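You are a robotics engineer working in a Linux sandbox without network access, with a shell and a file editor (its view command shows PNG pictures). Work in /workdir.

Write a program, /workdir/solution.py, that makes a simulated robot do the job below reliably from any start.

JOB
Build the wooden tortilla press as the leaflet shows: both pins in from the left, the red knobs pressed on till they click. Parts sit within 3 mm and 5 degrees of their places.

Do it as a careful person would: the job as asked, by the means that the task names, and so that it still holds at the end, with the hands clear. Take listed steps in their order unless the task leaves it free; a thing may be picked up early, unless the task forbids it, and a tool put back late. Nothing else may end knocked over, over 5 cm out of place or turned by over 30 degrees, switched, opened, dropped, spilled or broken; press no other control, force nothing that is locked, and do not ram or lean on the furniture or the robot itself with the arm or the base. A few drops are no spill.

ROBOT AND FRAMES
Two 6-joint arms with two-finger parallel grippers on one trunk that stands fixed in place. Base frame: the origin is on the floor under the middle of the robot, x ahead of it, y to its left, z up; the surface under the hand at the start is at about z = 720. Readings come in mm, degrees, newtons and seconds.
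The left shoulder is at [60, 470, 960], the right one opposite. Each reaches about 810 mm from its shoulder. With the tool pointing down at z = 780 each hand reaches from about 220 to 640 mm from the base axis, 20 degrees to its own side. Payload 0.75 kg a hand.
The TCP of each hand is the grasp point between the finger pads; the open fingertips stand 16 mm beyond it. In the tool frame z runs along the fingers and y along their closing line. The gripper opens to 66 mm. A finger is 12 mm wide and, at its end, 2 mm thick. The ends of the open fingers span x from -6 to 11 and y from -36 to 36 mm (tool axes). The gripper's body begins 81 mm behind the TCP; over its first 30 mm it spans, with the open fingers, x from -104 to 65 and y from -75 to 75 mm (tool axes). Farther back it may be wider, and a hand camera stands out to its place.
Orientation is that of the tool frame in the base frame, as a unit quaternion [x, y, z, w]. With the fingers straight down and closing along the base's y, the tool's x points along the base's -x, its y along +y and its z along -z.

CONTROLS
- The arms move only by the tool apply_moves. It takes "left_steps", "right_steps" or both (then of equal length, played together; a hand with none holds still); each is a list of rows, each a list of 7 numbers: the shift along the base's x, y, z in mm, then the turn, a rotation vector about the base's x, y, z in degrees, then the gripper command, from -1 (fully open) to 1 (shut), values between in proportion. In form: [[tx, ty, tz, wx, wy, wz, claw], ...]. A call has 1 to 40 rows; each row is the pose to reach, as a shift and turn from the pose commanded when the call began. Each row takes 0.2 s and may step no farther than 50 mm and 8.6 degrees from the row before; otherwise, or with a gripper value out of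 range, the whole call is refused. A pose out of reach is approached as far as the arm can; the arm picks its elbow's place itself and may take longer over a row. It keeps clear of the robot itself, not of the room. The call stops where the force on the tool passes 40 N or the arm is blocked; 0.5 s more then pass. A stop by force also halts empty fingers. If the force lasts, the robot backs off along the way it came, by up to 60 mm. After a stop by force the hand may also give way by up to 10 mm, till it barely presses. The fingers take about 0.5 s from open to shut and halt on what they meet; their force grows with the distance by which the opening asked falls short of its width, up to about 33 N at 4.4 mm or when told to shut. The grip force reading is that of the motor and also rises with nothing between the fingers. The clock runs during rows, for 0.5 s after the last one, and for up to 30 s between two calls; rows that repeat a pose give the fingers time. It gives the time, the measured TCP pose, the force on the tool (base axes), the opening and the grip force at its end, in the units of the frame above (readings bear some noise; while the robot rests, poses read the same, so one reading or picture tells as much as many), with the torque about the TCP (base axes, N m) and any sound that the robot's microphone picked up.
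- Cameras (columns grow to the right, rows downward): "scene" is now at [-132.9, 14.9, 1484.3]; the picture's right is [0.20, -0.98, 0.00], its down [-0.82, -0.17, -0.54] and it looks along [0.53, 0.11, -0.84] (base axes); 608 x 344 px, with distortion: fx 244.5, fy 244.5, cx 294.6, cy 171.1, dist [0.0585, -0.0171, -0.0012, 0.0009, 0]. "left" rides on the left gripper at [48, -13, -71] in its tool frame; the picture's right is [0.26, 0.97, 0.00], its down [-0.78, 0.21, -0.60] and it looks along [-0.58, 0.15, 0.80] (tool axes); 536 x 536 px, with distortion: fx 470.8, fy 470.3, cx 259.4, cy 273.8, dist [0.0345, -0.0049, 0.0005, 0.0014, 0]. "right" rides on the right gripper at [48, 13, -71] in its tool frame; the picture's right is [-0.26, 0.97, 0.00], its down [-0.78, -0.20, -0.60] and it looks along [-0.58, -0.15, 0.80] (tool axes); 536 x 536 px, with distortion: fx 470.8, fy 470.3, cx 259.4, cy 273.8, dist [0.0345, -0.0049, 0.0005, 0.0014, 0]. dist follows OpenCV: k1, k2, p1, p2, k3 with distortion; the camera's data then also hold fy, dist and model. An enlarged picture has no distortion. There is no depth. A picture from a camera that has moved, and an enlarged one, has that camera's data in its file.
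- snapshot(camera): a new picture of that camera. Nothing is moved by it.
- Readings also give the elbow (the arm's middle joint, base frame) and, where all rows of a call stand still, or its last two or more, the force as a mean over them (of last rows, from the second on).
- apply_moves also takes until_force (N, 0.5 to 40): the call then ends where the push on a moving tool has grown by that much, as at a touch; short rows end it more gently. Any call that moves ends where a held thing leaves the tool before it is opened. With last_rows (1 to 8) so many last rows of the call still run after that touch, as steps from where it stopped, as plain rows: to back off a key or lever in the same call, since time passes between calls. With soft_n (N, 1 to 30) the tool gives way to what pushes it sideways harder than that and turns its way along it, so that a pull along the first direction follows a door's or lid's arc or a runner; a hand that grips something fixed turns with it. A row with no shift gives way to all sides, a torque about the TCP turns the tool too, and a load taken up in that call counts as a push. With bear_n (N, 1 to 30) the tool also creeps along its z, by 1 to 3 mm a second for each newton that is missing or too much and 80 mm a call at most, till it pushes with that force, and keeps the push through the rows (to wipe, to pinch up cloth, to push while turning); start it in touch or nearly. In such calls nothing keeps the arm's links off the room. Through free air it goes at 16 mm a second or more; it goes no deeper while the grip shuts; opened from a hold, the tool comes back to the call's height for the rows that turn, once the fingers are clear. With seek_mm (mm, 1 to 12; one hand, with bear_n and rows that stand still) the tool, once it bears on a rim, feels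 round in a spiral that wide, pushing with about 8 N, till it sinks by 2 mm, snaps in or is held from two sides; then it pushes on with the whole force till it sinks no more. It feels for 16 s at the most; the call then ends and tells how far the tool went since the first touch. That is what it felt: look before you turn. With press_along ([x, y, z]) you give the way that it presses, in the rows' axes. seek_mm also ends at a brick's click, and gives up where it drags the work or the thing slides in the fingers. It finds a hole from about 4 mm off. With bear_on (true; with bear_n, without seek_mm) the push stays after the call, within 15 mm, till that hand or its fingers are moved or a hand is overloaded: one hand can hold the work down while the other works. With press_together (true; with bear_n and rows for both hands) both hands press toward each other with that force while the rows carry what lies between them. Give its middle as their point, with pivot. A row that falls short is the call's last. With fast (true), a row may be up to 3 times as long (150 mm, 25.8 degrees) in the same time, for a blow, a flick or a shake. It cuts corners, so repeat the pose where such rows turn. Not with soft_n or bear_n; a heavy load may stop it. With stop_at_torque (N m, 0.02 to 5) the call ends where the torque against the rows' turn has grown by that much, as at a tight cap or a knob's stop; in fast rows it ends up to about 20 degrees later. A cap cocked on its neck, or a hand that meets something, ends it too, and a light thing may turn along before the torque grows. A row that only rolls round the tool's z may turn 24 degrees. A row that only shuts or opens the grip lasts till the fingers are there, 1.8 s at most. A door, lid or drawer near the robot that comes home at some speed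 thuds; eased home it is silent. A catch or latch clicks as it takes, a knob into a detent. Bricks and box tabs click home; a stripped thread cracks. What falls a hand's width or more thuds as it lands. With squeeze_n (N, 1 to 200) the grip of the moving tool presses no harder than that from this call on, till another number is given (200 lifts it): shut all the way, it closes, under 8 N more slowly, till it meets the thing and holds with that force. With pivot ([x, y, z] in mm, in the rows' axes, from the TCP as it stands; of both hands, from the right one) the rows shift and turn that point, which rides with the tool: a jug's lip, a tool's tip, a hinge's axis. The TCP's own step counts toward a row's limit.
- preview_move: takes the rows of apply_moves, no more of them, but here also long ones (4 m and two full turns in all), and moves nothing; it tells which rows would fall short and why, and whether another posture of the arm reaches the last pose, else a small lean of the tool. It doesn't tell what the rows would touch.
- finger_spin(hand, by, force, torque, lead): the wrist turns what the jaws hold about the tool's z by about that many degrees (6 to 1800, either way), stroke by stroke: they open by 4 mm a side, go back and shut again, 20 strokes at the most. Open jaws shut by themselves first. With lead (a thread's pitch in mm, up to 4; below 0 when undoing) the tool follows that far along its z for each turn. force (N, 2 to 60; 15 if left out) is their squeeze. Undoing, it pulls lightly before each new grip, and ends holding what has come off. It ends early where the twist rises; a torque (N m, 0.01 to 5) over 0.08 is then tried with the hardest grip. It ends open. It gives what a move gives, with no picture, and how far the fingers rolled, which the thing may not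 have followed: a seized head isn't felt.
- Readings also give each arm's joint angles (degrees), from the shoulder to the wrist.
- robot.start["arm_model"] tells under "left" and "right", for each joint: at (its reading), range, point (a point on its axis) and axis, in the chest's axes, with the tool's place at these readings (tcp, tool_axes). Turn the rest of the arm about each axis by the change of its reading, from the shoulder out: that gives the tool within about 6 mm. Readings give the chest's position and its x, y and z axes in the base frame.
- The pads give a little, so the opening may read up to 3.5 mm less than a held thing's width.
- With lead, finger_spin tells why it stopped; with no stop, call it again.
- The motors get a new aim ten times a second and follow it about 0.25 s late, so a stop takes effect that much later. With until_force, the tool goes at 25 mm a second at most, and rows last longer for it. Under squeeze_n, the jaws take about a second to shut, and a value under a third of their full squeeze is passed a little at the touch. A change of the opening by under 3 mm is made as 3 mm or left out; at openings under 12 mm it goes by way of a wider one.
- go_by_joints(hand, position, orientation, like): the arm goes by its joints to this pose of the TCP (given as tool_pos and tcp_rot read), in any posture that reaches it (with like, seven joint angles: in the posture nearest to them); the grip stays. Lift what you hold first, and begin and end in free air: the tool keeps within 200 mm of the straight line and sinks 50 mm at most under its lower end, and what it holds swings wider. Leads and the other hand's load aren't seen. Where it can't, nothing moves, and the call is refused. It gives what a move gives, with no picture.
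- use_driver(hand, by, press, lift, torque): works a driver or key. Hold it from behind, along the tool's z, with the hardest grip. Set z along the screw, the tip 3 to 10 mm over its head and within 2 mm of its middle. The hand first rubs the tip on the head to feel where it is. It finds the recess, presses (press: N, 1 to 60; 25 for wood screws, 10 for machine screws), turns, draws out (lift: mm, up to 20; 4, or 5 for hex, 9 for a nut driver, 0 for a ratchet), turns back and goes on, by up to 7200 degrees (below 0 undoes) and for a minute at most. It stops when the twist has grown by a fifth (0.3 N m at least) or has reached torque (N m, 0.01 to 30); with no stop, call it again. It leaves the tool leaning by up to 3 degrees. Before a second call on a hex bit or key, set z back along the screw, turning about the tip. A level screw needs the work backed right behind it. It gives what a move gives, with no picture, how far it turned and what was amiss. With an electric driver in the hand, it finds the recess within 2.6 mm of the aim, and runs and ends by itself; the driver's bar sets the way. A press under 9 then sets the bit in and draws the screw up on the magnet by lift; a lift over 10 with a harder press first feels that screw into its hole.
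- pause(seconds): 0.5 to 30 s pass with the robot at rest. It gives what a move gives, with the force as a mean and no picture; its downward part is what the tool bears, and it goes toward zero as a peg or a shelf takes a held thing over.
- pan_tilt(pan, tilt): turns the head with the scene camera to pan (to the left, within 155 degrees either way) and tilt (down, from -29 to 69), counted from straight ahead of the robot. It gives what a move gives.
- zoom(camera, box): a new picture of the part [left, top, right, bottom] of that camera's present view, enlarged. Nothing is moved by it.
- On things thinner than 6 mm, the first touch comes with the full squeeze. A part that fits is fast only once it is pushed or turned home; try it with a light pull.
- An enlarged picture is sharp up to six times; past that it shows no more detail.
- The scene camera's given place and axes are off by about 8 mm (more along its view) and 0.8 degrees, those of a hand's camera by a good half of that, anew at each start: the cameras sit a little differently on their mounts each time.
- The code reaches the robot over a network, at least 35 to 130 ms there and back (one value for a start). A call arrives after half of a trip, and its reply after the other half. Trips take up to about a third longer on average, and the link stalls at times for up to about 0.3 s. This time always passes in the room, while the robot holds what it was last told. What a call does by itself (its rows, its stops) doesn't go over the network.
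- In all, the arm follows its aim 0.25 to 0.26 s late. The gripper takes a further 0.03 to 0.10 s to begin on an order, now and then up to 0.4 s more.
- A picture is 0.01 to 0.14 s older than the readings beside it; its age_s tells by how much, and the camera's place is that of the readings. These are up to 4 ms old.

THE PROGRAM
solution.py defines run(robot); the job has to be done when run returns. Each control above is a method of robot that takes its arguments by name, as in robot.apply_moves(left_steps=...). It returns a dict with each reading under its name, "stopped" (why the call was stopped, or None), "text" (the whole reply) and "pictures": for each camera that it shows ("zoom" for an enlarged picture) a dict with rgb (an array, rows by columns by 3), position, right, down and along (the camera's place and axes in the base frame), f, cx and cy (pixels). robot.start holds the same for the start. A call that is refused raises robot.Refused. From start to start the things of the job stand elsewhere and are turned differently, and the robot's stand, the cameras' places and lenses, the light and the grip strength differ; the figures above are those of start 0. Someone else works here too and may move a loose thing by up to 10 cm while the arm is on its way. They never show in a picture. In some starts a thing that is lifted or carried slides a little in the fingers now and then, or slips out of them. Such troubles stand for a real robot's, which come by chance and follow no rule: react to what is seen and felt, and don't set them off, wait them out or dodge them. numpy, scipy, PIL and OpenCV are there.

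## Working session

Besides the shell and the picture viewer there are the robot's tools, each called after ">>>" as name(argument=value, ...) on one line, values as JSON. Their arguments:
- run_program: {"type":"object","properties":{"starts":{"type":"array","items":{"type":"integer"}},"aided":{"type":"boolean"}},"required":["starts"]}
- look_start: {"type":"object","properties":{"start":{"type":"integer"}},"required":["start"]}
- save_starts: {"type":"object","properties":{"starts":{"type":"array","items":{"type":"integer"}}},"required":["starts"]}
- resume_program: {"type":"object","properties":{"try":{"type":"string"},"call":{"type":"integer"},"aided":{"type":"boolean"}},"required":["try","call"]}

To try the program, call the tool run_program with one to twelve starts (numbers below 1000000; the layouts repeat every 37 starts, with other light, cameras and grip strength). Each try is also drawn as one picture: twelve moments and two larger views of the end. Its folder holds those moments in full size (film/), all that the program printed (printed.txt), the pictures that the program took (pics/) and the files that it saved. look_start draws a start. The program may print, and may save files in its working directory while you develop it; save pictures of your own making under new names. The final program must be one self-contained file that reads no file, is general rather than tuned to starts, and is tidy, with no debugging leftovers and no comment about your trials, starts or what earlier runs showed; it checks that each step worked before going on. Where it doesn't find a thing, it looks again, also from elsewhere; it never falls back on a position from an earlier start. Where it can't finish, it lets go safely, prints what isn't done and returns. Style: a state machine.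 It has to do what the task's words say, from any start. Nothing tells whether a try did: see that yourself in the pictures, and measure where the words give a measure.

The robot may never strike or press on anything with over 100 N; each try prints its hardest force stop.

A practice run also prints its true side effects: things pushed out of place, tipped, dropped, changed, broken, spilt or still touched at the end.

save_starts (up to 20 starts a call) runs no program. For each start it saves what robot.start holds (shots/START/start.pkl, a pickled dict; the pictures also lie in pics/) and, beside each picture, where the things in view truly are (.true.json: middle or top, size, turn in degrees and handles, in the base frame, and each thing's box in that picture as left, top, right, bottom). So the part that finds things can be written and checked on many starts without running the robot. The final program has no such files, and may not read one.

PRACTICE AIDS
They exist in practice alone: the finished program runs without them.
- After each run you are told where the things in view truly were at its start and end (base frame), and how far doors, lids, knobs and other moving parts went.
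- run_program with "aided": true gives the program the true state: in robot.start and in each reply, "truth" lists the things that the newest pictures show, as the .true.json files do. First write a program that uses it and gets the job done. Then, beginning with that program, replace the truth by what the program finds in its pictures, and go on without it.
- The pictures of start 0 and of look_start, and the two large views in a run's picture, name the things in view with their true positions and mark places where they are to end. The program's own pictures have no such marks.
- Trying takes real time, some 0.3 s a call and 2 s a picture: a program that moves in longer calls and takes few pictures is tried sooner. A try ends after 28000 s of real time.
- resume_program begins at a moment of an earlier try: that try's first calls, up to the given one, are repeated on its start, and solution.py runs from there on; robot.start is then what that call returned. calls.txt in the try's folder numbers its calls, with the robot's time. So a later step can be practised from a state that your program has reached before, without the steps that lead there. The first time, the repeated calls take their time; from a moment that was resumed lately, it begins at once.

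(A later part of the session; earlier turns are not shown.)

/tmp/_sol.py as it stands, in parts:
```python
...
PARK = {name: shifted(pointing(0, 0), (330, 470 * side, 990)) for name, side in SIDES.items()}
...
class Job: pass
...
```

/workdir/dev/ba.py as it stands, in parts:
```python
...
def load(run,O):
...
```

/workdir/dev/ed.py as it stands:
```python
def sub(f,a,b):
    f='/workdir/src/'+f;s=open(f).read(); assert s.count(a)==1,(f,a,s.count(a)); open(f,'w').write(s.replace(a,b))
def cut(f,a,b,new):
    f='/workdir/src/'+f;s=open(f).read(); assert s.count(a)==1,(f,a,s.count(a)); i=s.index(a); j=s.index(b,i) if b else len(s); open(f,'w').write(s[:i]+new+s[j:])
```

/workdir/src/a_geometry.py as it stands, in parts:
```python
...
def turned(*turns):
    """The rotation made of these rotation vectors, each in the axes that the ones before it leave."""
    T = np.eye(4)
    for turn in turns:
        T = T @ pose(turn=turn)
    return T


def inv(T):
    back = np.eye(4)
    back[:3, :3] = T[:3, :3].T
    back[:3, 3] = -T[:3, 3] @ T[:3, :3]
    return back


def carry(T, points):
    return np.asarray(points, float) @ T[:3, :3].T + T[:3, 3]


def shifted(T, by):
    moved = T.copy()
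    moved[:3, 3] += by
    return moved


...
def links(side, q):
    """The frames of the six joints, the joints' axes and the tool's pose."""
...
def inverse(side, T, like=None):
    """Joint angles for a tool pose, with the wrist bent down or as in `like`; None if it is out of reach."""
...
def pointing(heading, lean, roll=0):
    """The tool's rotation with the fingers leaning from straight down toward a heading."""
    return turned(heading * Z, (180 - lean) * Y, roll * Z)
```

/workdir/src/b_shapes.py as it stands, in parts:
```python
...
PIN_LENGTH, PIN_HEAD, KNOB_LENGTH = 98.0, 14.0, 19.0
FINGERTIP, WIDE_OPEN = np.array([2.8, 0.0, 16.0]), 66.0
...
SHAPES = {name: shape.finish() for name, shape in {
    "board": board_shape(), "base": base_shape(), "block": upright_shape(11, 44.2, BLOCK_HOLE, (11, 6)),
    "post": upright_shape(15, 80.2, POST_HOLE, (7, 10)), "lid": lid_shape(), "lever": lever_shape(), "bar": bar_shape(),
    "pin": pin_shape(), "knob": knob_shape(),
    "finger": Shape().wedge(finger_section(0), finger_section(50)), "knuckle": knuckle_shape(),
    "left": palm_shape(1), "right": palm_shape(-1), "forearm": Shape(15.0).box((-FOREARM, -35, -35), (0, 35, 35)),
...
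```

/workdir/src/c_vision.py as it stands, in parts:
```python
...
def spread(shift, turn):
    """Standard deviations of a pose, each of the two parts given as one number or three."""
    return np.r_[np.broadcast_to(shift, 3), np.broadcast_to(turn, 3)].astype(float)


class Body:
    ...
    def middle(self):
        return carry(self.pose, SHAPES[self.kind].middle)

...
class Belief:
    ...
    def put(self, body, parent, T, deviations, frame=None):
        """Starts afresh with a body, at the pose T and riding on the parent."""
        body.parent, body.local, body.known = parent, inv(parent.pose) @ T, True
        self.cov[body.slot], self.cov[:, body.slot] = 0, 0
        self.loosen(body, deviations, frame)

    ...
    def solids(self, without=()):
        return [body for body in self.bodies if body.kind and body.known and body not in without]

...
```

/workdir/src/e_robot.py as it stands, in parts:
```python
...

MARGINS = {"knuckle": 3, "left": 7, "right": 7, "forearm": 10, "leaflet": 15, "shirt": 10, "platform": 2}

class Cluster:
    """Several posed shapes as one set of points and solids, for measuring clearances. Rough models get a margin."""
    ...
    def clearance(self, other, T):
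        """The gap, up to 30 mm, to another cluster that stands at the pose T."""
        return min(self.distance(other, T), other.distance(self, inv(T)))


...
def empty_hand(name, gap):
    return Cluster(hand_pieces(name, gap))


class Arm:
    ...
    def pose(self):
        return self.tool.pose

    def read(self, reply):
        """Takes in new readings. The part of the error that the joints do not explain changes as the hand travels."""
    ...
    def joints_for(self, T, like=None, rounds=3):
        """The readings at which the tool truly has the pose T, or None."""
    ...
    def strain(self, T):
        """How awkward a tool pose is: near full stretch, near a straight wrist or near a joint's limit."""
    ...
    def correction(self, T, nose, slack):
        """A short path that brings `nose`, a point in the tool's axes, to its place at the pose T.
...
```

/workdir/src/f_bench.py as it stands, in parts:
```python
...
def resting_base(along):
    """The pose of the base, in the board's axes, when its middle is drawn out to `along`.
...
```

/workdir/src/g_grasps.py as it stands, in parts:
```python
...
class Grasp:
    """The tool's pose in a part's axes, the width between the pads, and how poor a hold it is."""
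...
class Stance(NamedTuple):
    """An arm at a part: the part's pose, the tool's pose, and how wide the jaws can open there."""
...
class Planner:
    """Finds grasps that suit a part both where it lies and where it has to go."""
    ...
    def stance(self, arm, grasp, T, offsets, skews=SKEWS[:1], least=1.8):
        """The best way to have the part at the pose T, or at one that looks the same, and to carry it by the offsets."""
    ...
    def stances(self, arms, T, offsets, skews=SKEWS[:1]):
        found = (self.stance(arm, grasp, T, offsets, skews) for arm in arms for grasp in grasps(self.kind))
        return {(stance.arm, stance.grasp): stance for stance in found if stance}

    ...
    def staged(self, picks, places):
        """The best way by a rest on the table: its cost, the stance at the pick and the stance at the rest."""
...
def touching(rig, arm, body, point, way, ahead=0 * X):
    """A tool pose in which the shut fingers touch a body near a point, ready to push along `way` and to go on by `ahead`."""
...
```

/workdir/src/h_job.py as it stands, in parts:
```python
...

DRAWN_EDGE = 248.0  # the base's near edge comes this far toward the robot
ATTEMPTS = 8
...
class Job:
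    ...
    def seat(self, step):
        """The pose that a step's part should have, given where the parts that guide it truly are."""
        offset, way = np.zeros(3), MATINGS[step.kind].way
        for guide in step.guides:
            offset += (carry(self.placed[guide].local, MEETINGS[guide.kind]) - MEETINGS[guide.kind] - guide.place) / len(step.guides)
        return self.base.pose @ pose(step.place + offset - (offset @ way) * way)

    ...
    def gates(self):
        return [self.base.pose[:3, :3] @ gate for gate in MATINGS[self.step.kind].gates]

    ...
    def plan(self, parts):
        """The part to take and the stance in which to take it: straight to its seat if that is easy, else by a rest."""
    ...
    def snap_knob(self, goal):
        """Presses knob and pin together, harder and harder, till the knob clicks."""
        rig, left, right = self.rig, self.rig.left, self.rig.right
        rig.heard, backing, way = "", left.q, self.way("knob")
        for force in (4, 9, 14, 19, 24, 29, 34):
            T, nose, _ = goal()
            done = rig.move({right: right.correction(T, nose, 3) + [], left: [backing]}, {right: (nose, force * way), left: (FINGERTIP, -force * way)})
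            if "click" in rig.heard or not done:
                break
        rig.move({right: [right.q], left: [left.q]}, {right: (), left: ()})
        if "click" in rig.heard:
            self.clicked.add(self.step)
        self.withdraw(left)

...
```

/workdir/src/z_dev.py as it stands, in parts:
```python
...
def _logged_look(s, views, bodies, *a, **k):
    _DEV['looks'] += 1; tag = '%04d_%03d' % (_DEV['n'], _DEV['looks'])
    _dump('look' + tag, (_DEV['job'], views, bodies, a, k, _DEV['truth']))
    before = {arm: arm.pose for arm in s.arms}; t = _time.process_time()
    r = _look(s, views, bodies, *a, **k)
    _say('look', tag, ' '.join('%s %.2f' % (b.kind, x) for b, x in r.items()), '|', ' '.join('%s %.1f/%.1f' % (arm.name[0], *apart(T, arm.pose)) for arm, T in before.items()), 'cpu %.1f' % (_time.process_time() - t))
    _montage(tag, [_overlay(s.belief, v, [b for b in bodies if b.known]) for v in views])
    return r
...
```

View /workdir/start0/pics/000_scene.png

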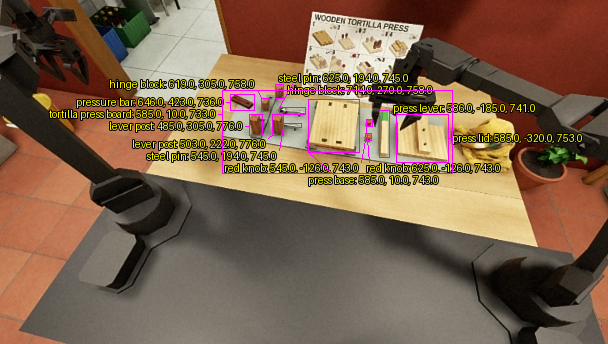

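```bash
cd /workdir; python3 -c "
import json
for n in (0,5):
    j=json.load(open('shots/%d/pics/000_scene.true.json'%n))
    for t in j['things']: print({k:v for k,v in t.items() if k!='box'})
"; cat dev/x3.py; ls runs
```

```text
{'name': 'hinge block', 'centre': [714.0, 270.0, 758.0], 'size': [22.0, 32.0, 58.0], 'yaw': 37.0, 'tilt': 0, 'foot_top_z': [729.0, 787.0]}
{'name': 'hinge block', 'centre': [619.0, 305.0, 758.0], 'size': [22.0, 32.0, 58.0], 'yaw': -90.0, 'tilt': 0, 'foot_top_z': [729.0, 787.0]}
{'name': 'lever post', 'centre': [503.0, 222.0, 776.0], 'size': [30.0, 32.0, 94.0], 'yaw': -96.0, 'tilt': 0, 'foot_top_z': [729.0, 823.0]}
{'name': 'lever post', 'centre': [485.0, 305.0, 776.0], 'size': [30.0, 32.0, 94.0], 'yaw': -90.0, 'tilt': 0, 'foot_top_z': [729.0, 823.0]}
{'name': 'press lid', 'centre': [585.0, -320.0, 753.0], 'size': [170.0, 195.0, 48.0], 'yaw': -90.0, 'tilt': 0, 'foot_top_z': [729.0, 777.0]}
{'name': 'pressure bar', 'centre': [646.0, 423.0, 736.0], 'size': [32.0, 104.0, 14.0], 'yaw': -21.0, 'tilt': 0, 'foot_top_z': [729.0, 743.0]}
{'name': 'press lever', 'centre': [586.0, -185.0, 741.0], 'size': [24.0, 230.0, 24.0], 'yaw': -90.0, 'tilt': 0, 'foot_top_z': [729.0, 753.0]}
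{'name': 'steel pin', 'centre': [625.0, 194.0, 745.0], 'size': [22.0, 22.0, 112.0], 'yaw': -2.0, 'tilt': 90, 'foot_top_z': [734.0, 756.0]}
{'name': 'steel pin', 'centre': [545.0, 194.0, 745.0], 'size': [22.0, 22.0, 112.0], 'yaw': -2.0, 'tilt': 90, 'foot_top_z': [734.0, 756.0]}
{'name': 'red knob', 'centre': [625.0, -126.0, 743.0], 'size': [22.0, 22.0, 19.0], 'yaw': -94.0, 'tilt': 89, 'foot_top_z': [732.0, 754.0]}
{'name': 'red knob', 'centre': [545.0, -126.0, 743.0], 'size': [22.0, 22.0, 19.0], 'yaw': -93.0, 'tilt': 89, 'foot_top_z': [732.0, 754.0]}
{'name': 'press base', 'centre': [585.0, 10.0, 743.0], 'size': [170.0, 240.0, 28.0], 'yaw': -90.0, 'tilt': 0, 'foot_top_z': [729.0, 757.0]}
{'name': 'tortilla press board', 'centre': [585.0, 10.0, 733.0], 'size': [860.0, 270.0, 26.0], 'yaw': -90.0, 'tilt': 0, 'foot_top_z': [720.0, 746.0]}
{'name': 'hinge block', 'centre': [724.0, 368.0, 731.0], 'size': [22.0, 32.0, 58.0], 'yaw': 38.0, 'tilt': 90, 'foot_top_z': [720.0, 742.0]}
{'name': 'hinge block', 'centre': [569.0, 255.0, 758.0], 'size': [22.0, 32.0, 58.0], 'yaw': -90.0, 'tilt': 0, 'foot_top_z': [729.0, 787.0]}
{'name': 'lever post', 'centre': [501.0, 255.0, 776.0], 'size': [30.0, 32.0, 94.0], 'yaw': -90.0, 'tilt': 0, 'foot_top_z': [729.0, 823.0]}
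{'name': 'lever post', 'centre': [435.0, 255.0, 776.0], 'size': [30.0, 32.0, 94.0], 'yaw': -90.0, 'tilt': 0, 'foot_top_z': [729.0, 823.0]}
{'name': 'press lid', 'centre': [535.0, -370.0, 753.0], 'size': [170.0, 195.0, 48.0], 'yaw': -90.0, 'tilt': 0, 'foot_top_z': [729.0, 777.0]}
{'name': 'pressure bar', 'centre': [506.0, 409.0, 732.0], 'size': [32.0, 104.0, 14.0], 'yaw': -82.0, 'tilt': 12, 'foot_top_z': [720.0, 744.0]}
{'name': 'press lever', 'centre': [536.0, -235.0, 741.0], 'size': [24.0, 230.0, 24.0], 'yaw': -90.0, 'tilt': 0, 'foot_top_z': [729.0, 753.0]}
{'name': 'steel pin', 'centre': [575.0, 144.0, 745.0], 'size': [22.0, 22.0, 112.0], 'yaw': -1.0, 'tilt': 90, 'foot_top_z': [734.0, 756.0]}
{'name': 'steel pin', 'centre': [495.0, 144.0, 745.0], 'size': [22.0, 22.0, 112.0], 'yaw': -1.0, 'tilt': 90, 'foot_top_z': [734.0, 756.0]}
{'name': 'red knob', 'centre': [575.0, -176.0, 743.0], 'size': [22.0, 22.0, 19.0], 'yaw': -90.0, 'tilt': 89, 'foot_top_z': [732.0, 754.0]}
{'name': 'red knob', 'centre': [495.0, -175.0, 743.0], 'size': [22.0, 22.0, 19.0], 'yaw': -90.0, 'tilt': 89, 'foot_top_z': [732.0, 754.0]}
{'name': 'press base', 'centre': [535.0, -40.0, 743.0], 'size': [170.0, 240.0, 28.0], 'yaw': -90.0, 'tilt': 0, 'foot_top_z': [729.0, 757.0]}
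{'name': 'tortilla press board', 'centre': [535.0, -40.0, 733.0], 'size': [860.0, 270.0, 26.0], 'yaw': -90.0, 'tilt': 0, 'foot_top_z': [720.0, 746.0]}

class Job: pass
def run(robot):
    _register()
    rig = Rig(robot); bench = Bench(rig); arm = rig.left
    for a in rig.arms: rig.anchor(a)
    rig.move({a: a.swing(a.q, inverse(a.side, PARK[a.name])) for a in rig.arms})
    def tip(R, p): return shifted(R, np.array(p, float) - carry(R, FINGERTIP))
    def note(tag): _say(tag, 'tip', carry(arm.pose, FINGERTIP), 'F', arm.force, 'd', (inverse(1, arm.aim, arm.q) - arm.q).round(2).tolist())
    out = []
    for gap in (21, 0):
        rig.grip(arm, gap)
        for h, l, r, z in ([(0,l,90,z) for l in (0,-4,-8) for z in (739,745)] if gap else [(-90,l,r,z) for l in (15,25,35) for r in (-90,90) for z in (741,748)]):
            R = pointing(h, l, r); A = tip(R, (370, 60, z))
            q = inverse(1, A)
            if q is None or np.any(q < JOINT_LOW + 3) or np.any(q > JOINT_HIGH - 3): continue
            aim = arm.aim
            poses = [forward(1, arm.q + (q - arm.q) * k / 3) for k in (1, 2, 3)] + [tip(R, (x, 60, z)) for x in range(360, 175, -5)]
            rows = arm.rows(poses); arm.aim = aim
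            t = robot.preview_move(left_steps=rows)['text']; out.append((gap, h, l, r, z, t))
    _dump('prev', out)
    for R, p in ((pointing(-55, 25), (390, -30)), (pointing(-90, 45), (400, -20))):
        A = tip(R, (*p, 750)); rig.move({arm: arm.swing(arm.q, arm.joints_for(A))})
        for k in range(3): rig.settle(arm, shifted(A, (k % 2 * 3, k % 2 * -2, -3 * k))); note('settled %s' % (np.array([*p, 750]) + (k % 2 * 3, k % 2 * -2, -3 * k)))
        path = arm.line(tip(R, (*p, 715)), step=4); poses = arm.commands(path); rig.send({arm: poses + poses[-1:] * 2}); note('touch')
        q0 = arm.q.copy(); J = jacobian(1, q0, carry(arm.pose, FINGERTIP))[:3] / DEGREE / 1000
        K = np.array([2.5, 2.5, 2.5, 0.9, 0.9, 0.9])
        for F in ((0, 0, -5), (0, 0, -10), (0, 0, -15), (0, 0, -20), (7, 0, -20), (-7, 0, -20), (0, 7, -20), (0, -7, -20), (0, 0, -20), (0, 0, -12), (0, 0, -5)):
            c = q0 + arm.lead.mean(axis=1) + J.T @ F / K
            ok = rig.send({arm: [forward(1, c)] * 4}); note('press %s' % (F,))
            if not ok: break
        rig.move({arm: arm.line(shifted(A, 30 * Z))})
    A = tip(pointing(0, 0), (280, 100, 760)); rig.move({arm: arm.swing(arm.q, arm.joints_for(A))})
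    poses = [shifted(A, -k * 10 * X) for k in range(10)]
    _say(robot.apply_moves(left_steps=arm.rows(poses))['text'][:600])
    _say(robot.apply_moves(left_steps=arm.rows([shifted(arm.aim, 40 * X)] * 3))['text'][:300])
002_start1
003_start1
004_start1
005_start1
006_start12
007_start2
008_start1
009_start1
010_start1
011_start1
012_start1
013_start1
014_start1
015_start1
016_start1
```

```bash
cd /workdir; cat > dev/fake.py <<'EOF'
from sol import *
class Fake:
    class Refused(Exception): pass
    def __init__(s,n): s.start=pickle.load(open('/workdir/shots/%d/start.pkl'%n,'rb'))
NAMES={'hinge block':'block','lever post':'post','press lid':'lid','pressure bar':'bar','press lever':'lever','steel pin':'pin','red knob':'knob'}
def truth(n): return json.load(open('/workdir/shots/%d/pics/000_scene.true.json'%n))['things']
def setup(n,drawn=True):
    job=Job(Fake(n)); b=job.bench; th=truth(n)
    c=[t for t in th if t['name']=='tortilla press board'][0]['centre']
    b.board.local=pose((c[0],c[1],729))
    if drawn: b.base.local=resting_base(DRAWN_EDGE+120-c[0])
    for arm in job.rig.arms: arm.linkage.q=inverse(arm.side,PARK[arm.name]); arm.linkage.cached=(None,None)
    for arm in job.rig.arms:
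        frames,_,tool=links(arm.side,arm.q); arm.forearm.local=inv(tool)@frames[3]
    for t in th:
        k=NAMES.get(t['name'])
        if not k: continue
        p=[p for p in b.parts if p.kind==k and not p.known][0]
        if k in('pin','knob'): R=pose()
        elif t['tilt']>60: R=turned((t['yaw']+90)*Z,90*X)
        else: R=turned((t['yaw']+90)*Z)
        T=shifted(R,np.array(t['centre'])-carry(R,SHAPES[k].middle))
        if k=='bar' and t['tilt']: T[2,3]=736
        job.belief.put(p,b.board,T,spread(.5,.5))
    return job
def hl(T):
    z=T[:3,2]; return 'h%4.0f l%3.0f'%(np.degrees(np.arctan2(z[1],z[0])),np.degrees(np.arccos(-z[2])))
EOF
cat > dev/pl1.py <<'EOF'
from fake import *
for n in map(int,sys.argv[1:]):
    job=setup(n); print('== start',n,job.bench.board.at,job.bench.along)
    for step in STEPS:
        job.step=step; t=time.process_time()
        for leg in range(3):
            parts=[p for p in job.bench.parts if p.kind==step.kind and p not in job.placed.values()]
            try: part,st=job.plan(parts)
            except Trouble as e: print(step.name,e); part=parts[0]; break
            arm=st.arm; pl=Planner(job.rig,job.bench,part)
            g=st.grasp
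            s2=pl.stance(arm,Grasp(g.pose,g.width),job.seat(step),job.gates(),least=0.2)
            print('%-18s %s pick %.1f+%.1f %s open %.0f w%d at %s'%(step.name,arm.name[0],st.cost,g.cost,hl(st.tool),st.opening,g.width,part.middle.round(0)),
                  'place %.1f %s open %.0f'%(s2.cost,hl(s2.tool),s2.opening) if s2 else 'ASIDE','tip',carry(g.pose,FINGERTIP).round(0),'cpu %.1f'%(time.process_time()-t))
            if s2: break
            places=pl.stances(job.rig.arms,job.seat(step),job.gates())
            hold=[Stance(0.0,arm,Grasp(g.pose,g.width),part.pose,st.tool,0.0)]
            rest=pl.staged(hold,places.values())[2]
            if rest is None: print('no rest'); break
            job.belief.put(part,job.bench.board,rest.part,spread(.5,.5))
        job.belief.put(part,job.base,job.seat(step),spread(.3,.3)); job.placed[step]=part
EOF
cd dev; time python3 pl1.py 0
```

```text
== start 0 [585.  10. 729.] -217.00000000000003
right hinge block  l pick 2.3+0.0 h -90 l 30 open 46 w32 at [619. 305. 758.] place 1.0 h -82 l 30 open 46 tip [ 0.  6. 18.] cpu 3.3
left hinge block   l pick 4.0+2.4 h -53 l 45 open 36 w22 at [714. 270. 758.] place 1.8 h   0 l 50 open 36 tip [ 1.  0. 27.] cpu 1.9
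right lever post   l pick 0.2+0.0 h -96 l  0 open 46 w32 at [503. 222. 776.] place 0.0 h  -0 l  5 open 46 tip [ 0. -0. 41.] cpu 6.5
left lever post    l pick 0.2+0.0 h -90 l  0 open 46 w32 at [485. 305. 776.] place 0.0 h  -0 l  5 open 46 tip [ 0. -0. 41.] cpu 2.2
lid                r pick 0.1+1.9 h   0 l 15 open 54 w40 at [ 585. -320.  753.] place 0.5 h   0 l 20 open 54 tip [-11.   0.  28.] cpu 1.0
hinge pin          l pick 0.4+0.6 h -90 l  0 open 36 w22 at [545. 194. 745.] place 2.9 h  -0 l  5 open 36 tip [ 0.  8. -8.] cpu 14.8
hinge knob         r pick 2.6+1.9 h  90 l 30 open 36 w22 at [ 545. -126.  743.] place 1.2 h  82 l 30 open 36 tip [ 0. -9. -1.] cpu 20.5
pressure bar       l pick 4.6+1.9 h  69 l 15 open 46 w32 at [646. 423. 736.] place 1.5 h   0 l 20 open 46 tip [-0.  0.  1.] cpu 5.7
lever              r pick 1.0+1.5 h  -0 l 15 open 38 w24 at [ 586. -185.  741.] place 0.4 h  -0 l 20 open 38 tip [1. 0. 3.] cpu 2.0
lever pin          l pick 1.8+1.1 h   0 l 15 open 36 w22 at [625. 194. 745.] place 2.2 h   0 l  5 open 36 tip [0. 8. 6.] cpu 8.3
lever knob         r pick 5.7+1.9 h  66 l 33 open 36 w22 at [ 625. -126.  743.] place 1.5 h 107 l 32 open 36 tip [ 0. -9.  1.] cpu 11.8
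real	1m18.914s
user	1m18.518s
sys	0m0.184s
```

```bash
cd /workdir/dev; (OMP_NUM_THREADS=1 python3 pl1.py 2 3 5 10 11 12 15 16 18 > /tmp/pl_a.txt 2>&1 &) ; cat > tc.py <<'EOF'
from fake import *
for n in (0,2,10):
    job=setup(n); rig=job.rig
    for step in STEPS:
        part=[p for p in job.bench.parts if p.kind==step.kind and p not in job.placed.values()][0]
        job.belief.put(part,job.base,job.seat(step),spread(.3,.3)); job.placed[step]=part
        if step.kind in('pin','knob'):
            arm=rig.left if step.kind=='pin' else rig.right
            t=time.process_time()
            try:
                T=touching(rig,arm,part,carry(part.pose,PIN_HEAD*Y if step.kind=='pin' else -KNOB_LENGTH*Y),job.way(step.kind))
                print(n,step.name,hl(T),'strain %.1f'%arm.strain(T),arm.joints_for(T),'tip',carry(inv(part.pose)@T,FINGERTIP),'y',T[:3,1],'cpu %.1f'%(time.process_time()-t))
            except Trouble as e: print(n,step.name,e)
    for arm in rig.arms:
        t=time.process_time()
        try:
            T=touching(rig,arm,job.base,carry(job.base.pose,(-120,77*arm.side,-12)),X,-job.bench.along*X)
            print(n,'push',arm.name,hl(T),'strain %.1f %.1f'%(arm.strain(T),arm.strain(shifted(T,-job.bench.along*X))),arm.joints_for(T),'tip',carry(T,FINGERTIP),'y',T[:3,1],'cpu %.1f'%(time.process_time()-t))
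        except Trouble as e: print(n,'push',e)
    for along,end in ((-32,1),(-2,0)):
        job.base.local=resting_base(along)
        for arm in rig.arms:
            try:
                T=touching(rig,arm,job.base,carry(job.base.pose,((-60,55)[end],85*arm.side,-13)),-arm.side*Y)
                print(n,'nudge',end,arm.name,hl(T),'strain %.1f'%arm.strain(T),arm.joints_for(T),'tip',carry(inv(job.base.pose)@T,FINGERTIP),'y',T[:3,1])
            except Trouble as e: print(n,'nudge',end,e)
    job.base.local=resting_base(0)
    for arm, lean in itertools.product(rig.arms, (0, 4, 8)):
        wall, rotation = np.array([-113.75, 27.5 * arm.side, -8.5]), pointing(-90 * arm.side, lean)
        grasp = shifted(rotation, wall - carry(rotation, FINGERTIP))
        print(n,'draw',arm.name,lean,arm.strain(job.base.pose@grasp),arm.joints_for(job.base.pose@grasp))
EOF
OMP_NUM_THREADS=1 python3 tc.py
```

```text
0 hinge pin h -90 l 58 strain 0.6 [ 28.4   45.68  91.2   84.8   48.51 -36.61] tip [-0.   15.17 -0.  ] y [-0.    0.53 -0.85] cpu 0.9
0 hinge knob h  90 l 58 strain 0.6 [ 29.96  46.61  89.11  84.81  47.54 -34.93] tip [ -0.   -20.17  -0.  ] y [-0.    0.53  0.85] cpu 0.8
0 lever pin h-105 l 58 strain 0.7 [ 41.96  29.17 123.29  97.23  49.64 -27.26] tip [ 0.   15.42  0.  ] y [-0.36  0.57 -0.73] cpu 1.0
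0 lever knob h 105 l 58 strain 0.7 [ 43.74  30.1  121.04  97.77  48.63 -25.67] tip [  0.   -20.42   0.  ] y [0.36 0.57 0.73] cpu 1.1
0 push the left fingers cannot get at the base
0 push the right fingers cannot get at the base
0 nudge 1 left h -60 l 45 strain 2.1 [ 26.83  57.64  67.    57.61  27.27 -19.29] tip [ 55.    87.34 -13.  ] y [ 0.13  0.78 -0.61]
0 nudge 1 right h  60 l 45 strain 2.4 [ 28.72  59.44  63.13  53.6   27.14 -13.6 ] tip [ 55.   -87.34 -13.  ] y [-0.13  0.78  0.61]
0 nudge 0 left h -90 l 45 strain 1.1 [25.09 54.02 74.71 60.38 47.44 73.56] tip [-60.    88.46 -13.  ] y [-1.  0.  0.]
0 nudge 0 right h  90 l 45 strain 1.3 [27.08 55.49 71.5  59.48 46.95 76.69] tip [-60.   -88.46 -13.  ] y [1. 0. 0.]
0 draw left 0 inf None
0 draw left 4 inf [ 45.62  64.57  39.15   2.92  73.44 -45.14]
0 draw left 8 3.5761518729600703 [ 44.58  61.05  46.53   6.19  66.91 -47.58]
0 draw right 0 inf None
0 draw right 4 inf None
0 draw right 8 inf [ 45.96  66.17  36.19   5.84  71.96 -45.58]
2 hinge pin h -90 l 58 strain 0.6 [ 33.69  48.27  83.97  83.85  45.21 -29.78] tip [ 0.   15.17  0.  ] y [-0.    0.53 -0.85] cpu 0.7
2 hinge knob h  90 l 58 strain 0.5 [ 24.27  42.74  96.6   84.03  51.02 -10.16] tip [  0.   -21.31  -0.  ] y [0.5  0.46 0.73] cpu 1.0
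2 lever pin h-105 l 58 strain 0.7 [ 47.94  32.46 115.43  98.7   46.05 -21.71] tip [ 0.   15.42 -0.  ] y [-0.36  0.57 -0.73] cpu 1.3
2 lever knob h 105 l 58 strain 0.7 [ 37.39  26.94 128.74  95.54  51.98 -31.09] tip [  0.   -20.42  -0.  ] y [0.36 0.57 0.73] cpu 1.1
2 push the left fingers cannot get at the base
2 push the right fingers cannot get at the base
2 nudge 1 left h -75 l 45 strain 1.6 [30.7  58.69 64.96 58.03 35.6   2.9 ] tip [ 55.    87.77 -13.  ] y [-0.18  0.68 -0.71]
2 nudge 1 right h  75 l 45 strain 0.7 [ 22.81  52.5   78.44  65.88  37.74 -12.83] tip [ 55.   -87.77 -13.  ] y [0.18 0.68 0.71]
2 nudge 0 left h -90 l 45 strain 0.8 [32.85 50.99 81.39 66.05 40.54 72.71] tip [-60.    88.46 -13.  ] y [-1.  0.  0.]
2 nudge 0 right h  90 l 45 strain 0.5 [24.34 45.8  93.1  69.16 43.58 60.33] tip [-60.   -88.46 -13.  ] y [1. 0. 0.]
2 draw left 0 inf None
2 draw left 4 inf [ 52.47  66.67  34.92   2.52  75.25 -38.11]
2 draw left 8 4.278725296539533 [ 51.57  62.26  44.08   5.37  67.46 -40.23]
2 draw right 0 0.4614169463394869 [ 48.29  52.25  63.93   0.    63.81 -41.71]
2 draw right 4 0.2634064811233792 [ 47.21  50.02  68.5    3.18  58.58 -44.38]
2 draw right 8 0.17159283626965185 [ 46.09  48.11  72.67   6.88  53.64 -47.72]
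10 hinge pin h -90 l 58 strain 0.7 [ 33.58  49.21  83.33  84.08  45.26 -30.22] tip [-0.   15.17 -0.  ] y [-0.    0.53 -0.85] cpu 0.7
10 hinge knob h  90 l 58 strain 0.6 [ 24.38  43.69  95.71  84.15  50.94 -40.24] tip [ -0.   -20.17  -0.  ] y [-0.    0.53  0.85] cpu 0.9
10 lever pin h-105 l 58 strain 0.7 [ 47.69  32.64 115.07  98.3   46.16 -21.44] tip [ 0.   15.42  0.  ] y [-0.36  0.57 -0.73] cpu 1.0
10 lever knob h 105 l 58 strain 0.7 [ 37.14  27.12 128.35  95.16  52.06 -30.83] tip [  0.   -20.42   0.  ] y [0.36 0.57 0.73] cpu 1.0
10 push the left fingers cannot get at the base
10 push the right fingers cannot get at the base
10 nudge 1 left h -60 l 45 strain 3.4 [31.43 62.67 56.23 46.68 27.69 -4.26] tip [ 55.    87.34 -13.  ] y [ 0.13  0.78 -0.61]
10 nudge 1 right h  75 l 58 strain 2.8 [ 18.33  62.21  65.75  79.51  46.11 -83.91] tip [ 55.   -87.59 -13.  ] y [-0.77  0.48  0.42]
10 nudge 0 left h -75 l 45 strain 1.1 [32.72 53.02 76.41 65.79 31.44 -4.95] tip [-60.    87.77 -13.  ] y [-0.18  0.68 -0.71]
10 nudge 0 right h  90 l 45 strain 0.8 [21.97 52.12 78.87 61.22 48.43 69.32] tip [-60.   -88.46 -13.  ] y [1. 0. 0.]
10 draw left 0 inf None
10 draw left 4 inf None
10 draw left 8 inf None
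10 draw right 0 3.5345101759941664 [ 44.58  60.89  46.51   0.    72.6  -45.42]
10 draw right 4 2.0680293077552507 [ 43.5   57.93  52.54   3.16  66.8  -47.68]
10 draw right 8 1.1888326918664056 [ 42.38  55.51  57.72   6.72  61.53 -50.55]
```

```bash
cd /workdir/dev; cat > tc2.py <<'EOF'
from fake import *
job=setup(0); rig=job.rig
for step in STEPS:
    part=[p for p in job.bench.parts if p.kind==step.kind and p not in job.placed.values()][0]
    job.belief.put(part,job.base,job.seat(step),spread(.3,.3)); job.placed[step]=part
arm=rig.left; point=carry(job.base.pose,(-120,77,-12)); print(point)
hand=empty_hand('left',0)
cl={b:Cluster([(b.kind,b.pose)]) for b in job.belief.solids() if b.root is rig.room}
out=[]
for heading, lean, roll in itertools.product(range(0, 360, 15), (10, 15, 22, 32, 45, 58), range(0, 360, 30)):
    rotation = pointing(heading, lean, roll)
    T = shifted(rotation, point - carry(rotation, FINGERTIP)-3*X)
    if rotation[0,2]>-0.05 and arm.strain(T)<np.inf and arm.strain(shifted(T,217*X))<np.inf:
        g={b.kind:c.clearance(hand,T) for b,c in cl.items() if b.kind in('platform','base','board')}
        g['rest']=min(c.clearance(hand,T) for b,c in cl.items() if b.kind not in('platform','base','board'))
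        out.append((min(g['platform'],g['rest'],g['base']+3),heading,lean,roll,arm.strain(T),arm.strain(shifted(T,217*X)),g))
for o in sorted(out,key=lambda o:-o[0])[:25]: print('%.1f %d %d %d strain %.1f %.1f'%o[:6],{k:round(v,1) for k,v in o[6].items()})
print(len(out))
EOF
OMP_NUM_THREADS=1 python3 tc2.py; cat /tmp/pl_a.txt
```

```text
[247.09  87.   735.54]
-1.1 285 10 90 strain 1.2 0.9 {'platform': -1.1, 'board': 15.2, 'base': -3.9, 'rest': -0.8}
-1.2 270 15 90 strain 2.1 1.1 {'platform': -1.0, 'board': 15.0, 'base': -4.2, 'rest': 4.3}
-1.7 270 10 90 strain 1.2 1.2 {'platform': 2.9, 'board': 15.2, 'base': -4.0, 'rest': -1.7}
-2.4 255 10 60 strain 0.9 1.2 {'platform': 8.2, 'board': 14.8, 'base': -4.3, 'rest': -2.4}
-3.9 285 15 90 strain 2.3 0.8 {'platform': -3.9, 'board': 15.0, 'base': -3.8, 'rest': 5.4}
-4.3 270 58 240 strain 1.4 1.0 {'platform': -4.3, 'board': -9.0, 'base': -4.3, 'rest': 17.7}
-5.3 300 10 120 strain 1.3 1.0 {'platform': -5.3, 'board': 14.8, 'base': -3.3, 'rest': -3.3}
-6.0 270 10 240 strain 0.8 0.5 {'platform': -6.0, 'board': 14.8, 'base': -4.9, 'rest': -2.8}
-6.0 270 15 240 strain 1.5 0.3 {'platform': -6.0, 'board': 14.4, 'base': -4.9, 'rest': 2.7}
-6.0 270 22 240 strain 2.7 0.2 {'platform': -6.0, 'board': 13.9, 'base': -4.9, 'rest': 9.4}
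-6.0 270 32 240 strain 2.9 0.2 {'platform': -6.0, 'board': 13.2, 'base': -4.9, 'rest': 10.7}
-6.0 270 45 240 strain 1.4 0.5 {'platform': -6.0, 'board': 12.5, 'base': -4.8, 'rest': 14.6}
-7.4 255 10 240 strain 0.5 0.6 {'platform': -7.4, 'board': 14.8, 'base': -4.8, 'rest': -2.4}
-7.7 255 10 90 strain 1.2 2.3 {'platform': 3.4, 'board': 15.2, 'base': -4.2, 'rest': -7.7}
-7.7 285 10 120 strain 1.5 1.7 {'platform': -5.3, 'board': 14.8, 'base': -3.9, 'rest': -7.7}
-8.6 270 22 90 strain 4.8 2.1 {'platform': -8.6, 'board': 14.7, 'base': -4.0, 'rest': 12.0}
-9.5 315 10 120 strain 1.0 0.8 {'platform': -9.5, 'board': 14.8, 'base': -3.6, 'rest': -2.4}
-9.6 255 10 300 strain 0.3 0.5 {'platform': -7.9, 'board': 14.8, 'base': -4.9, 'rest': -9.6}
-10.5 30 10 210 strain 0.5 1.3 {'platform': -10.5, 'board': 14.6, 'base': -3.1, 'rest': -8.9}
-10.5 315 10 150 strain 1.3 1.1 {'platform': -10.5, 'board': 14.6, 'base': -3.6, 'rest': -5.8}
-10.5 330 10 150 strain 0.9 0.9 {'platform': -10.5, 'board': 14.6, 'base': -2.8, 'rest': -8.4}
-10.8 270 10 60 strain 0.9 0.8 {'platform': -10.8, 'board': 14.8, 'base': -4.5, 'rest': -2.8}
-10.8 270 15 60 strain 1.8 0.8 {'platform': -10.8, 'board': 14.4, 'base': -4.5, 'rest': 2.2}
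-10.8 270 22 60 strain 3.4 0.9 {'platform': -10.8, 'board': 13.9, 'base': -4.5, 'rest': 9.4}
-10.8 0 10 180 strain 0.5 1.0 {'platform': -10.8, 'board': 14.7, 'base': -2.8, 'rest': -8.3}
530
```

```bash
cd /workdir/dev; python3 - <<'EOF'
from ed import *
sub('g_grasps.py','itertools.product(range(0, 360, 15), (10, 15, 22, 32, 45, 58), range(0, 360, 30))','itertools.product(range(0, 360, 15), (10, 14, 18, 24, 32, 45, 58), range(0, 360, 15))')
sub('h_job.py','DRAWN_EDGE = 248.0','DRAWN_EDGE = 255.0')
sub('h_job.py','itertools.product(rig.arms, (0, 4, 8))','itertools.product(rig.arms, (0, 4, 8, 12))')
sub('h_job.py','right.correction(T, nose, 3) + []','right.correction(T, nose, 3)')
EOF
OMP_NUM_THREADS=1 python3 tc.py | grep push; cat /tmp/pl_a.txt
```

```text
0 push the left fingers cannot get at the base
0 push the right fingers cannot get at the base
2 push the left fingers cannot get at the base
2 push the right fingers cannot get at the base
10 push the left fingers cannot get at the base
10 push the right fingers cannot get at the base
== start 2 [535. -40. 729.] -167.0
right hinge block  l pick 3.1+0.0 h -74 l 45 open 46 w32 at [649. 407. 749.] place 2.2 h -84 l 45 open 46 tip [ 0. -8. 20.] cpu 4.1
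left hinge block   l pick 2.2+1.5 h -90 l 30 open 40 w32 at [569. 255. 758.] place 0.6 h -79 l 31 open 46 tip [ 0.  2. 25.] cpu 1.8
right lever post   l pick 0.4+0.6 h -90 l 15 open 46 w32 at [501. 255. 776.] place 0.1 h -68 l 16 open 46 tip [ 0.  2. 44.] cpu 3.6
left lever post    l pick 0.2+0.0 h  90 l  0 open 46 w32 at [435. 255. 776.] place 0.0 h   0 l  6 open 46 tip [ 0. -0. 41.] cpu 2.2
lid                r pick 0.1+1.1 h   0 l  0 open 54 w40 at [ 535. -370.  753.] place 0.2 h   0 l  6 open 54 tip [-11.   0.  24.] cpu 1.2
hinge pin          l pick 0.4+1.1 h -90 l 15 open 36 w22 at [495. 144. 745.] place 3.0 h -68 l 16 open 36 tip [0. 7. 5.] cpu 13.6
hinge knob         r pick 1.4+0.6 h  27 l  0 open 36 w22 at [ 495. -176.  743.] place 2.2 h   0 l  6 open 36 tip [  0. -10.   8.] cpu 27.4
pressure bar       l pick 1.6+1.9 h  36 l 15 open 46 w32 at [459. 342. 736.] place 2.0 h   0 l 21 open 46 tip [ 0.  0. -1.] cpu 11.6
lever              r pick 1.3+1.1 h -90 l  0 open 38 w24 at [ 536. -235.  741.] place 0.7 h  -0 l  6 open 38 tip [0. 0. 6.] cpu 2.7
lever pin          l pick 0.8+1.1 h   0 l 15 open 36 w22 at [575. 144. 745.] place 2.2 h   0 l  6 open 36 tip [0. 8. 6.] cpu 9.3
lever knob         r pick 2.5+1.9 h  46 l 21 open 36 w22 at [ 575. -176.  743.] place 1.2 h 120 l 17 open 36 tip [  0. -10.  -1.] cpu 16.9
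Traceback (most recent call last):
  File "/workdir/dev/pl1.py", line 3, in <module>
    job=setup(n); print('== start',n,job.bench.board.at,job.bench.along)
  File "/workdir/dev/fake.py", line 9, in setup
    c=[t for t in th if t['name']=='tortilla press board'][0]['centre']
      ~~~~~~~~~~~~~~~~~~~~~~~~~~~~~~~~~~~~~~~~~~~~~~~~~~~~^^^
IndexError: list index out of range
```

```bash
cd /workdir/dev; python3 - <<'EOF'
s=open('fake.py').read()
s=s.replace("if t['name']=='tortilla press board'][0]","if t['name'] in('tortilla press board','press base')][0]")
open('fake.py','w').write(s)
s=open('tc2.py').read()
s=s.replace("(10, 15, 22, 32, 45, 58), range(0, 360, 30)","(10, 14, 18, 24, 32, 45, 58), range(0, 360, 15)").replace("-3*X)","-7*X)").replace("[:25]","[:14]")
open('tc2.py','w').write(s)
EOF
(OMP_NUM_THREADS=1 python3 -u pl1.py 3 5 10 11 12 15 16 18 > /tmp/pl_a.txt 2>&1 &) ; OMP_NUM_THREADS=1 python3 tc2.py
```

```text
[254.07  87.   735.53]
1.3 270 14 75 strain 1.7 1.0 {'platform': 3.6, 'board': 14.7, 'base': -1.7, 'rest': 4.5}
-0.1 270 18 75 strain 2.6 1.0 {'platform': -0.1, 'board': 14.5, 'base': -1.7, 'rest': 8.4}
-0.1 285 10 90 strain 1.2 0.9 {'platform': 1.6, 'board': 15.1, 'base': -1.3, 'rest': -0.1}
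-0.1 270 14 90 strain 1.9 1.2 {'platform': -0.1, 'board': 15.0, 'base': -1.8, 'rest': 3.1}
-0.4 285 14 90 strain 2.0 0.9 {'platform': -0.4, 'board': 15.0, 'base': -1.1, 'rest': 4.6}
-0.6 270 10 75 strain 1.0 1.0 {'platform': 6.0, 'board': 14.9, 'base': -1.6, 'rest': -0.6}
-1.4 270 58 240 strain 1.4 1.0 {'platform': -1.4, 'board': -9.1, 'base': -1.8, 'rest': 20.0}
-1.6 270 10 90 strain 1.2 1.2 {'platform': 2.9, 'board': 15.1, 'base': -1.5, 'rest': -1.6}
-1.7 255 10 60 strain 0.9 1.2 {'platform': 8.8, 'board': 14.8, 'base': -2.0, 'rest': -1.7}
-2.0 285 10 105 strain 1.3 1.1 {'platform': -1.3, 'board': 14.9, 'base': -1.1, 'rest': -2.0}
-2.2 255 10 75 strain 1.0 1.4 {'platform': 6.2, 'board': 14.9, 'base': -1.6, 'rest': -2.2}
-2.6 270 24 75 strain 4.3 1.1 {'platform': -2.6, 'board': 14.1, 'base': -2.3, 'rest': 12.3}
-2.7 300 10 105 strain 1.1 0.8 {'platform': -2.7, 'board': 14.9, 'base': -0.9, 'rest': -0.2}
-3.0 270 10 240 strain 0.8 0.5 {'platform': -3.0, 'board': 14.8, 'base': -3.1, 'rest': -1.0}
1272
```

```bash
cd /workdir/dev; sed -i 's/rotation\[0,2\]>-0.05/rotation[0,2]>-0.3/; s/-7\*X)/-10*X)/; s/(-120,77,-12)/(-120,78,-11)/' tc2.py; OMP_NUM_THREADS=1 python3 tc2.py; cat /tmp/pl_a.txt
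```

```text
[253.99  88.   736.52]
3.4 255 14 75 strain 1.5 1.3 {'platform': 6.0, 'board': 15.7, 'base': 0.6, 'rest': 3.4}
3.4 255 14 60 strain 1.3 1.1 {'platform': 6.7, 'board': 15.5, 'base': 0.4, 'rest': 4.2}
3.3 255 18 75 strain 2.0 1.5 {'platform': 3.4, 'board': 15.5, 'base': 0.3, 'rest': 5.9}
3.0 255 18 60 strain 1.8 1.1 {'platform': 6.5, 'board': 15.2, 'base': -0.0, 'rest': 7.8}
2.4 255 24 60 strain 2.6 1.2 {'platform': 7.1, 'board': 14.8, 'base': -0.6, 'rest': 12.1}
2.4 270 14 75 strain 1.7 0.9 {'platform': 2.4, 'board': 15.7, 'base': 1.2, 'rest': 6.0}
2.3 255 58 210 strain 0.8 1.7 {'platform': 2.3, 'board': -15.4, 'base': -0.6, 'rest': 18.4}
2.0 240 18 45 strain 1.1 1.5 {'platform': 13.0, 'board': 15.0, 'base': -1.0, 'rest': 4.3}
2.0 255 32 240 strain 1.2 0.4 {'platform': 2.0, 'board': 14.2, 'base': -0.6, 'rest': 10.9}
1.9 240 24 60 strain 3.0 2.4 {'platform': 5.5, 'board': 14.8, 'base': -1.1, 'rest': 7.6}
1.8 255 58 315 strain 1.5 1.9 {'platform': 1.8, 'board': -0.4, 'base': -1.1, 'rest': 16.4}
1.8 255 24 225 strain 1.4 0.4 {'platform': 3.4, 'board': 14.5, 'base': -1.2, 'rest': 10.5}
1.7 255 45 300 strain 1.1 0.9 {'platform': 1.7, 'board': 13.4, 'base': -1.1, 'rest': 13.6}
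1.7 255 58 225 strain 0.9 1.6 {'platform': 11.1, 'board': -5.4, 'base': -1.3, 'rest': 17.0}
1701
== start 3 [535.  10. 729.] -160.0
right hinge block  l pick 1.1+0.0 h  23 l 30 open 46 w32 at [668. 347. 758.] place 1.0 h -79 l 31 open 46 tip [ 0.  6. 18.] cpu 5.8
left hinge block   l pick 0.4+2.0 h   0 l 15 open 36 w22 at [569. 305. 758.] place 0.5 h   0 l 22 open 36 tip [ 1.  0. 25.] cpu 2.1
right lever post   l pick 0.2+0.0 h -90 l  0 open 46 w32 at [435. 305. 776.] place 0.0 h  -0 l  7 open 46 tip [ 0. -0. 41.] cpu 4.4
left lever post    l pick 0.2+0.0 h -90 l  0 open 46 w32 at [501. 305. 776.] place 0.0 h  -0 l  7 open 46 tip [ 0. -0. 41.] cpu 2.4
lid                r pick 0.3+1.9 h   0 l 15 open 54 w40 at [ 535. -320.  753.] place 0.6 h   0 l 22 open 54 tip [-11.   0.  28.] cpu 1.3
hinge pin          l pick 0.2+0.6 h -90 l  0 open 36 w22 at [495. 194. 745.] place 2.9 h  -0 l  7 open 36 tip [ 0.  8. -8.] cpu 17.9
```

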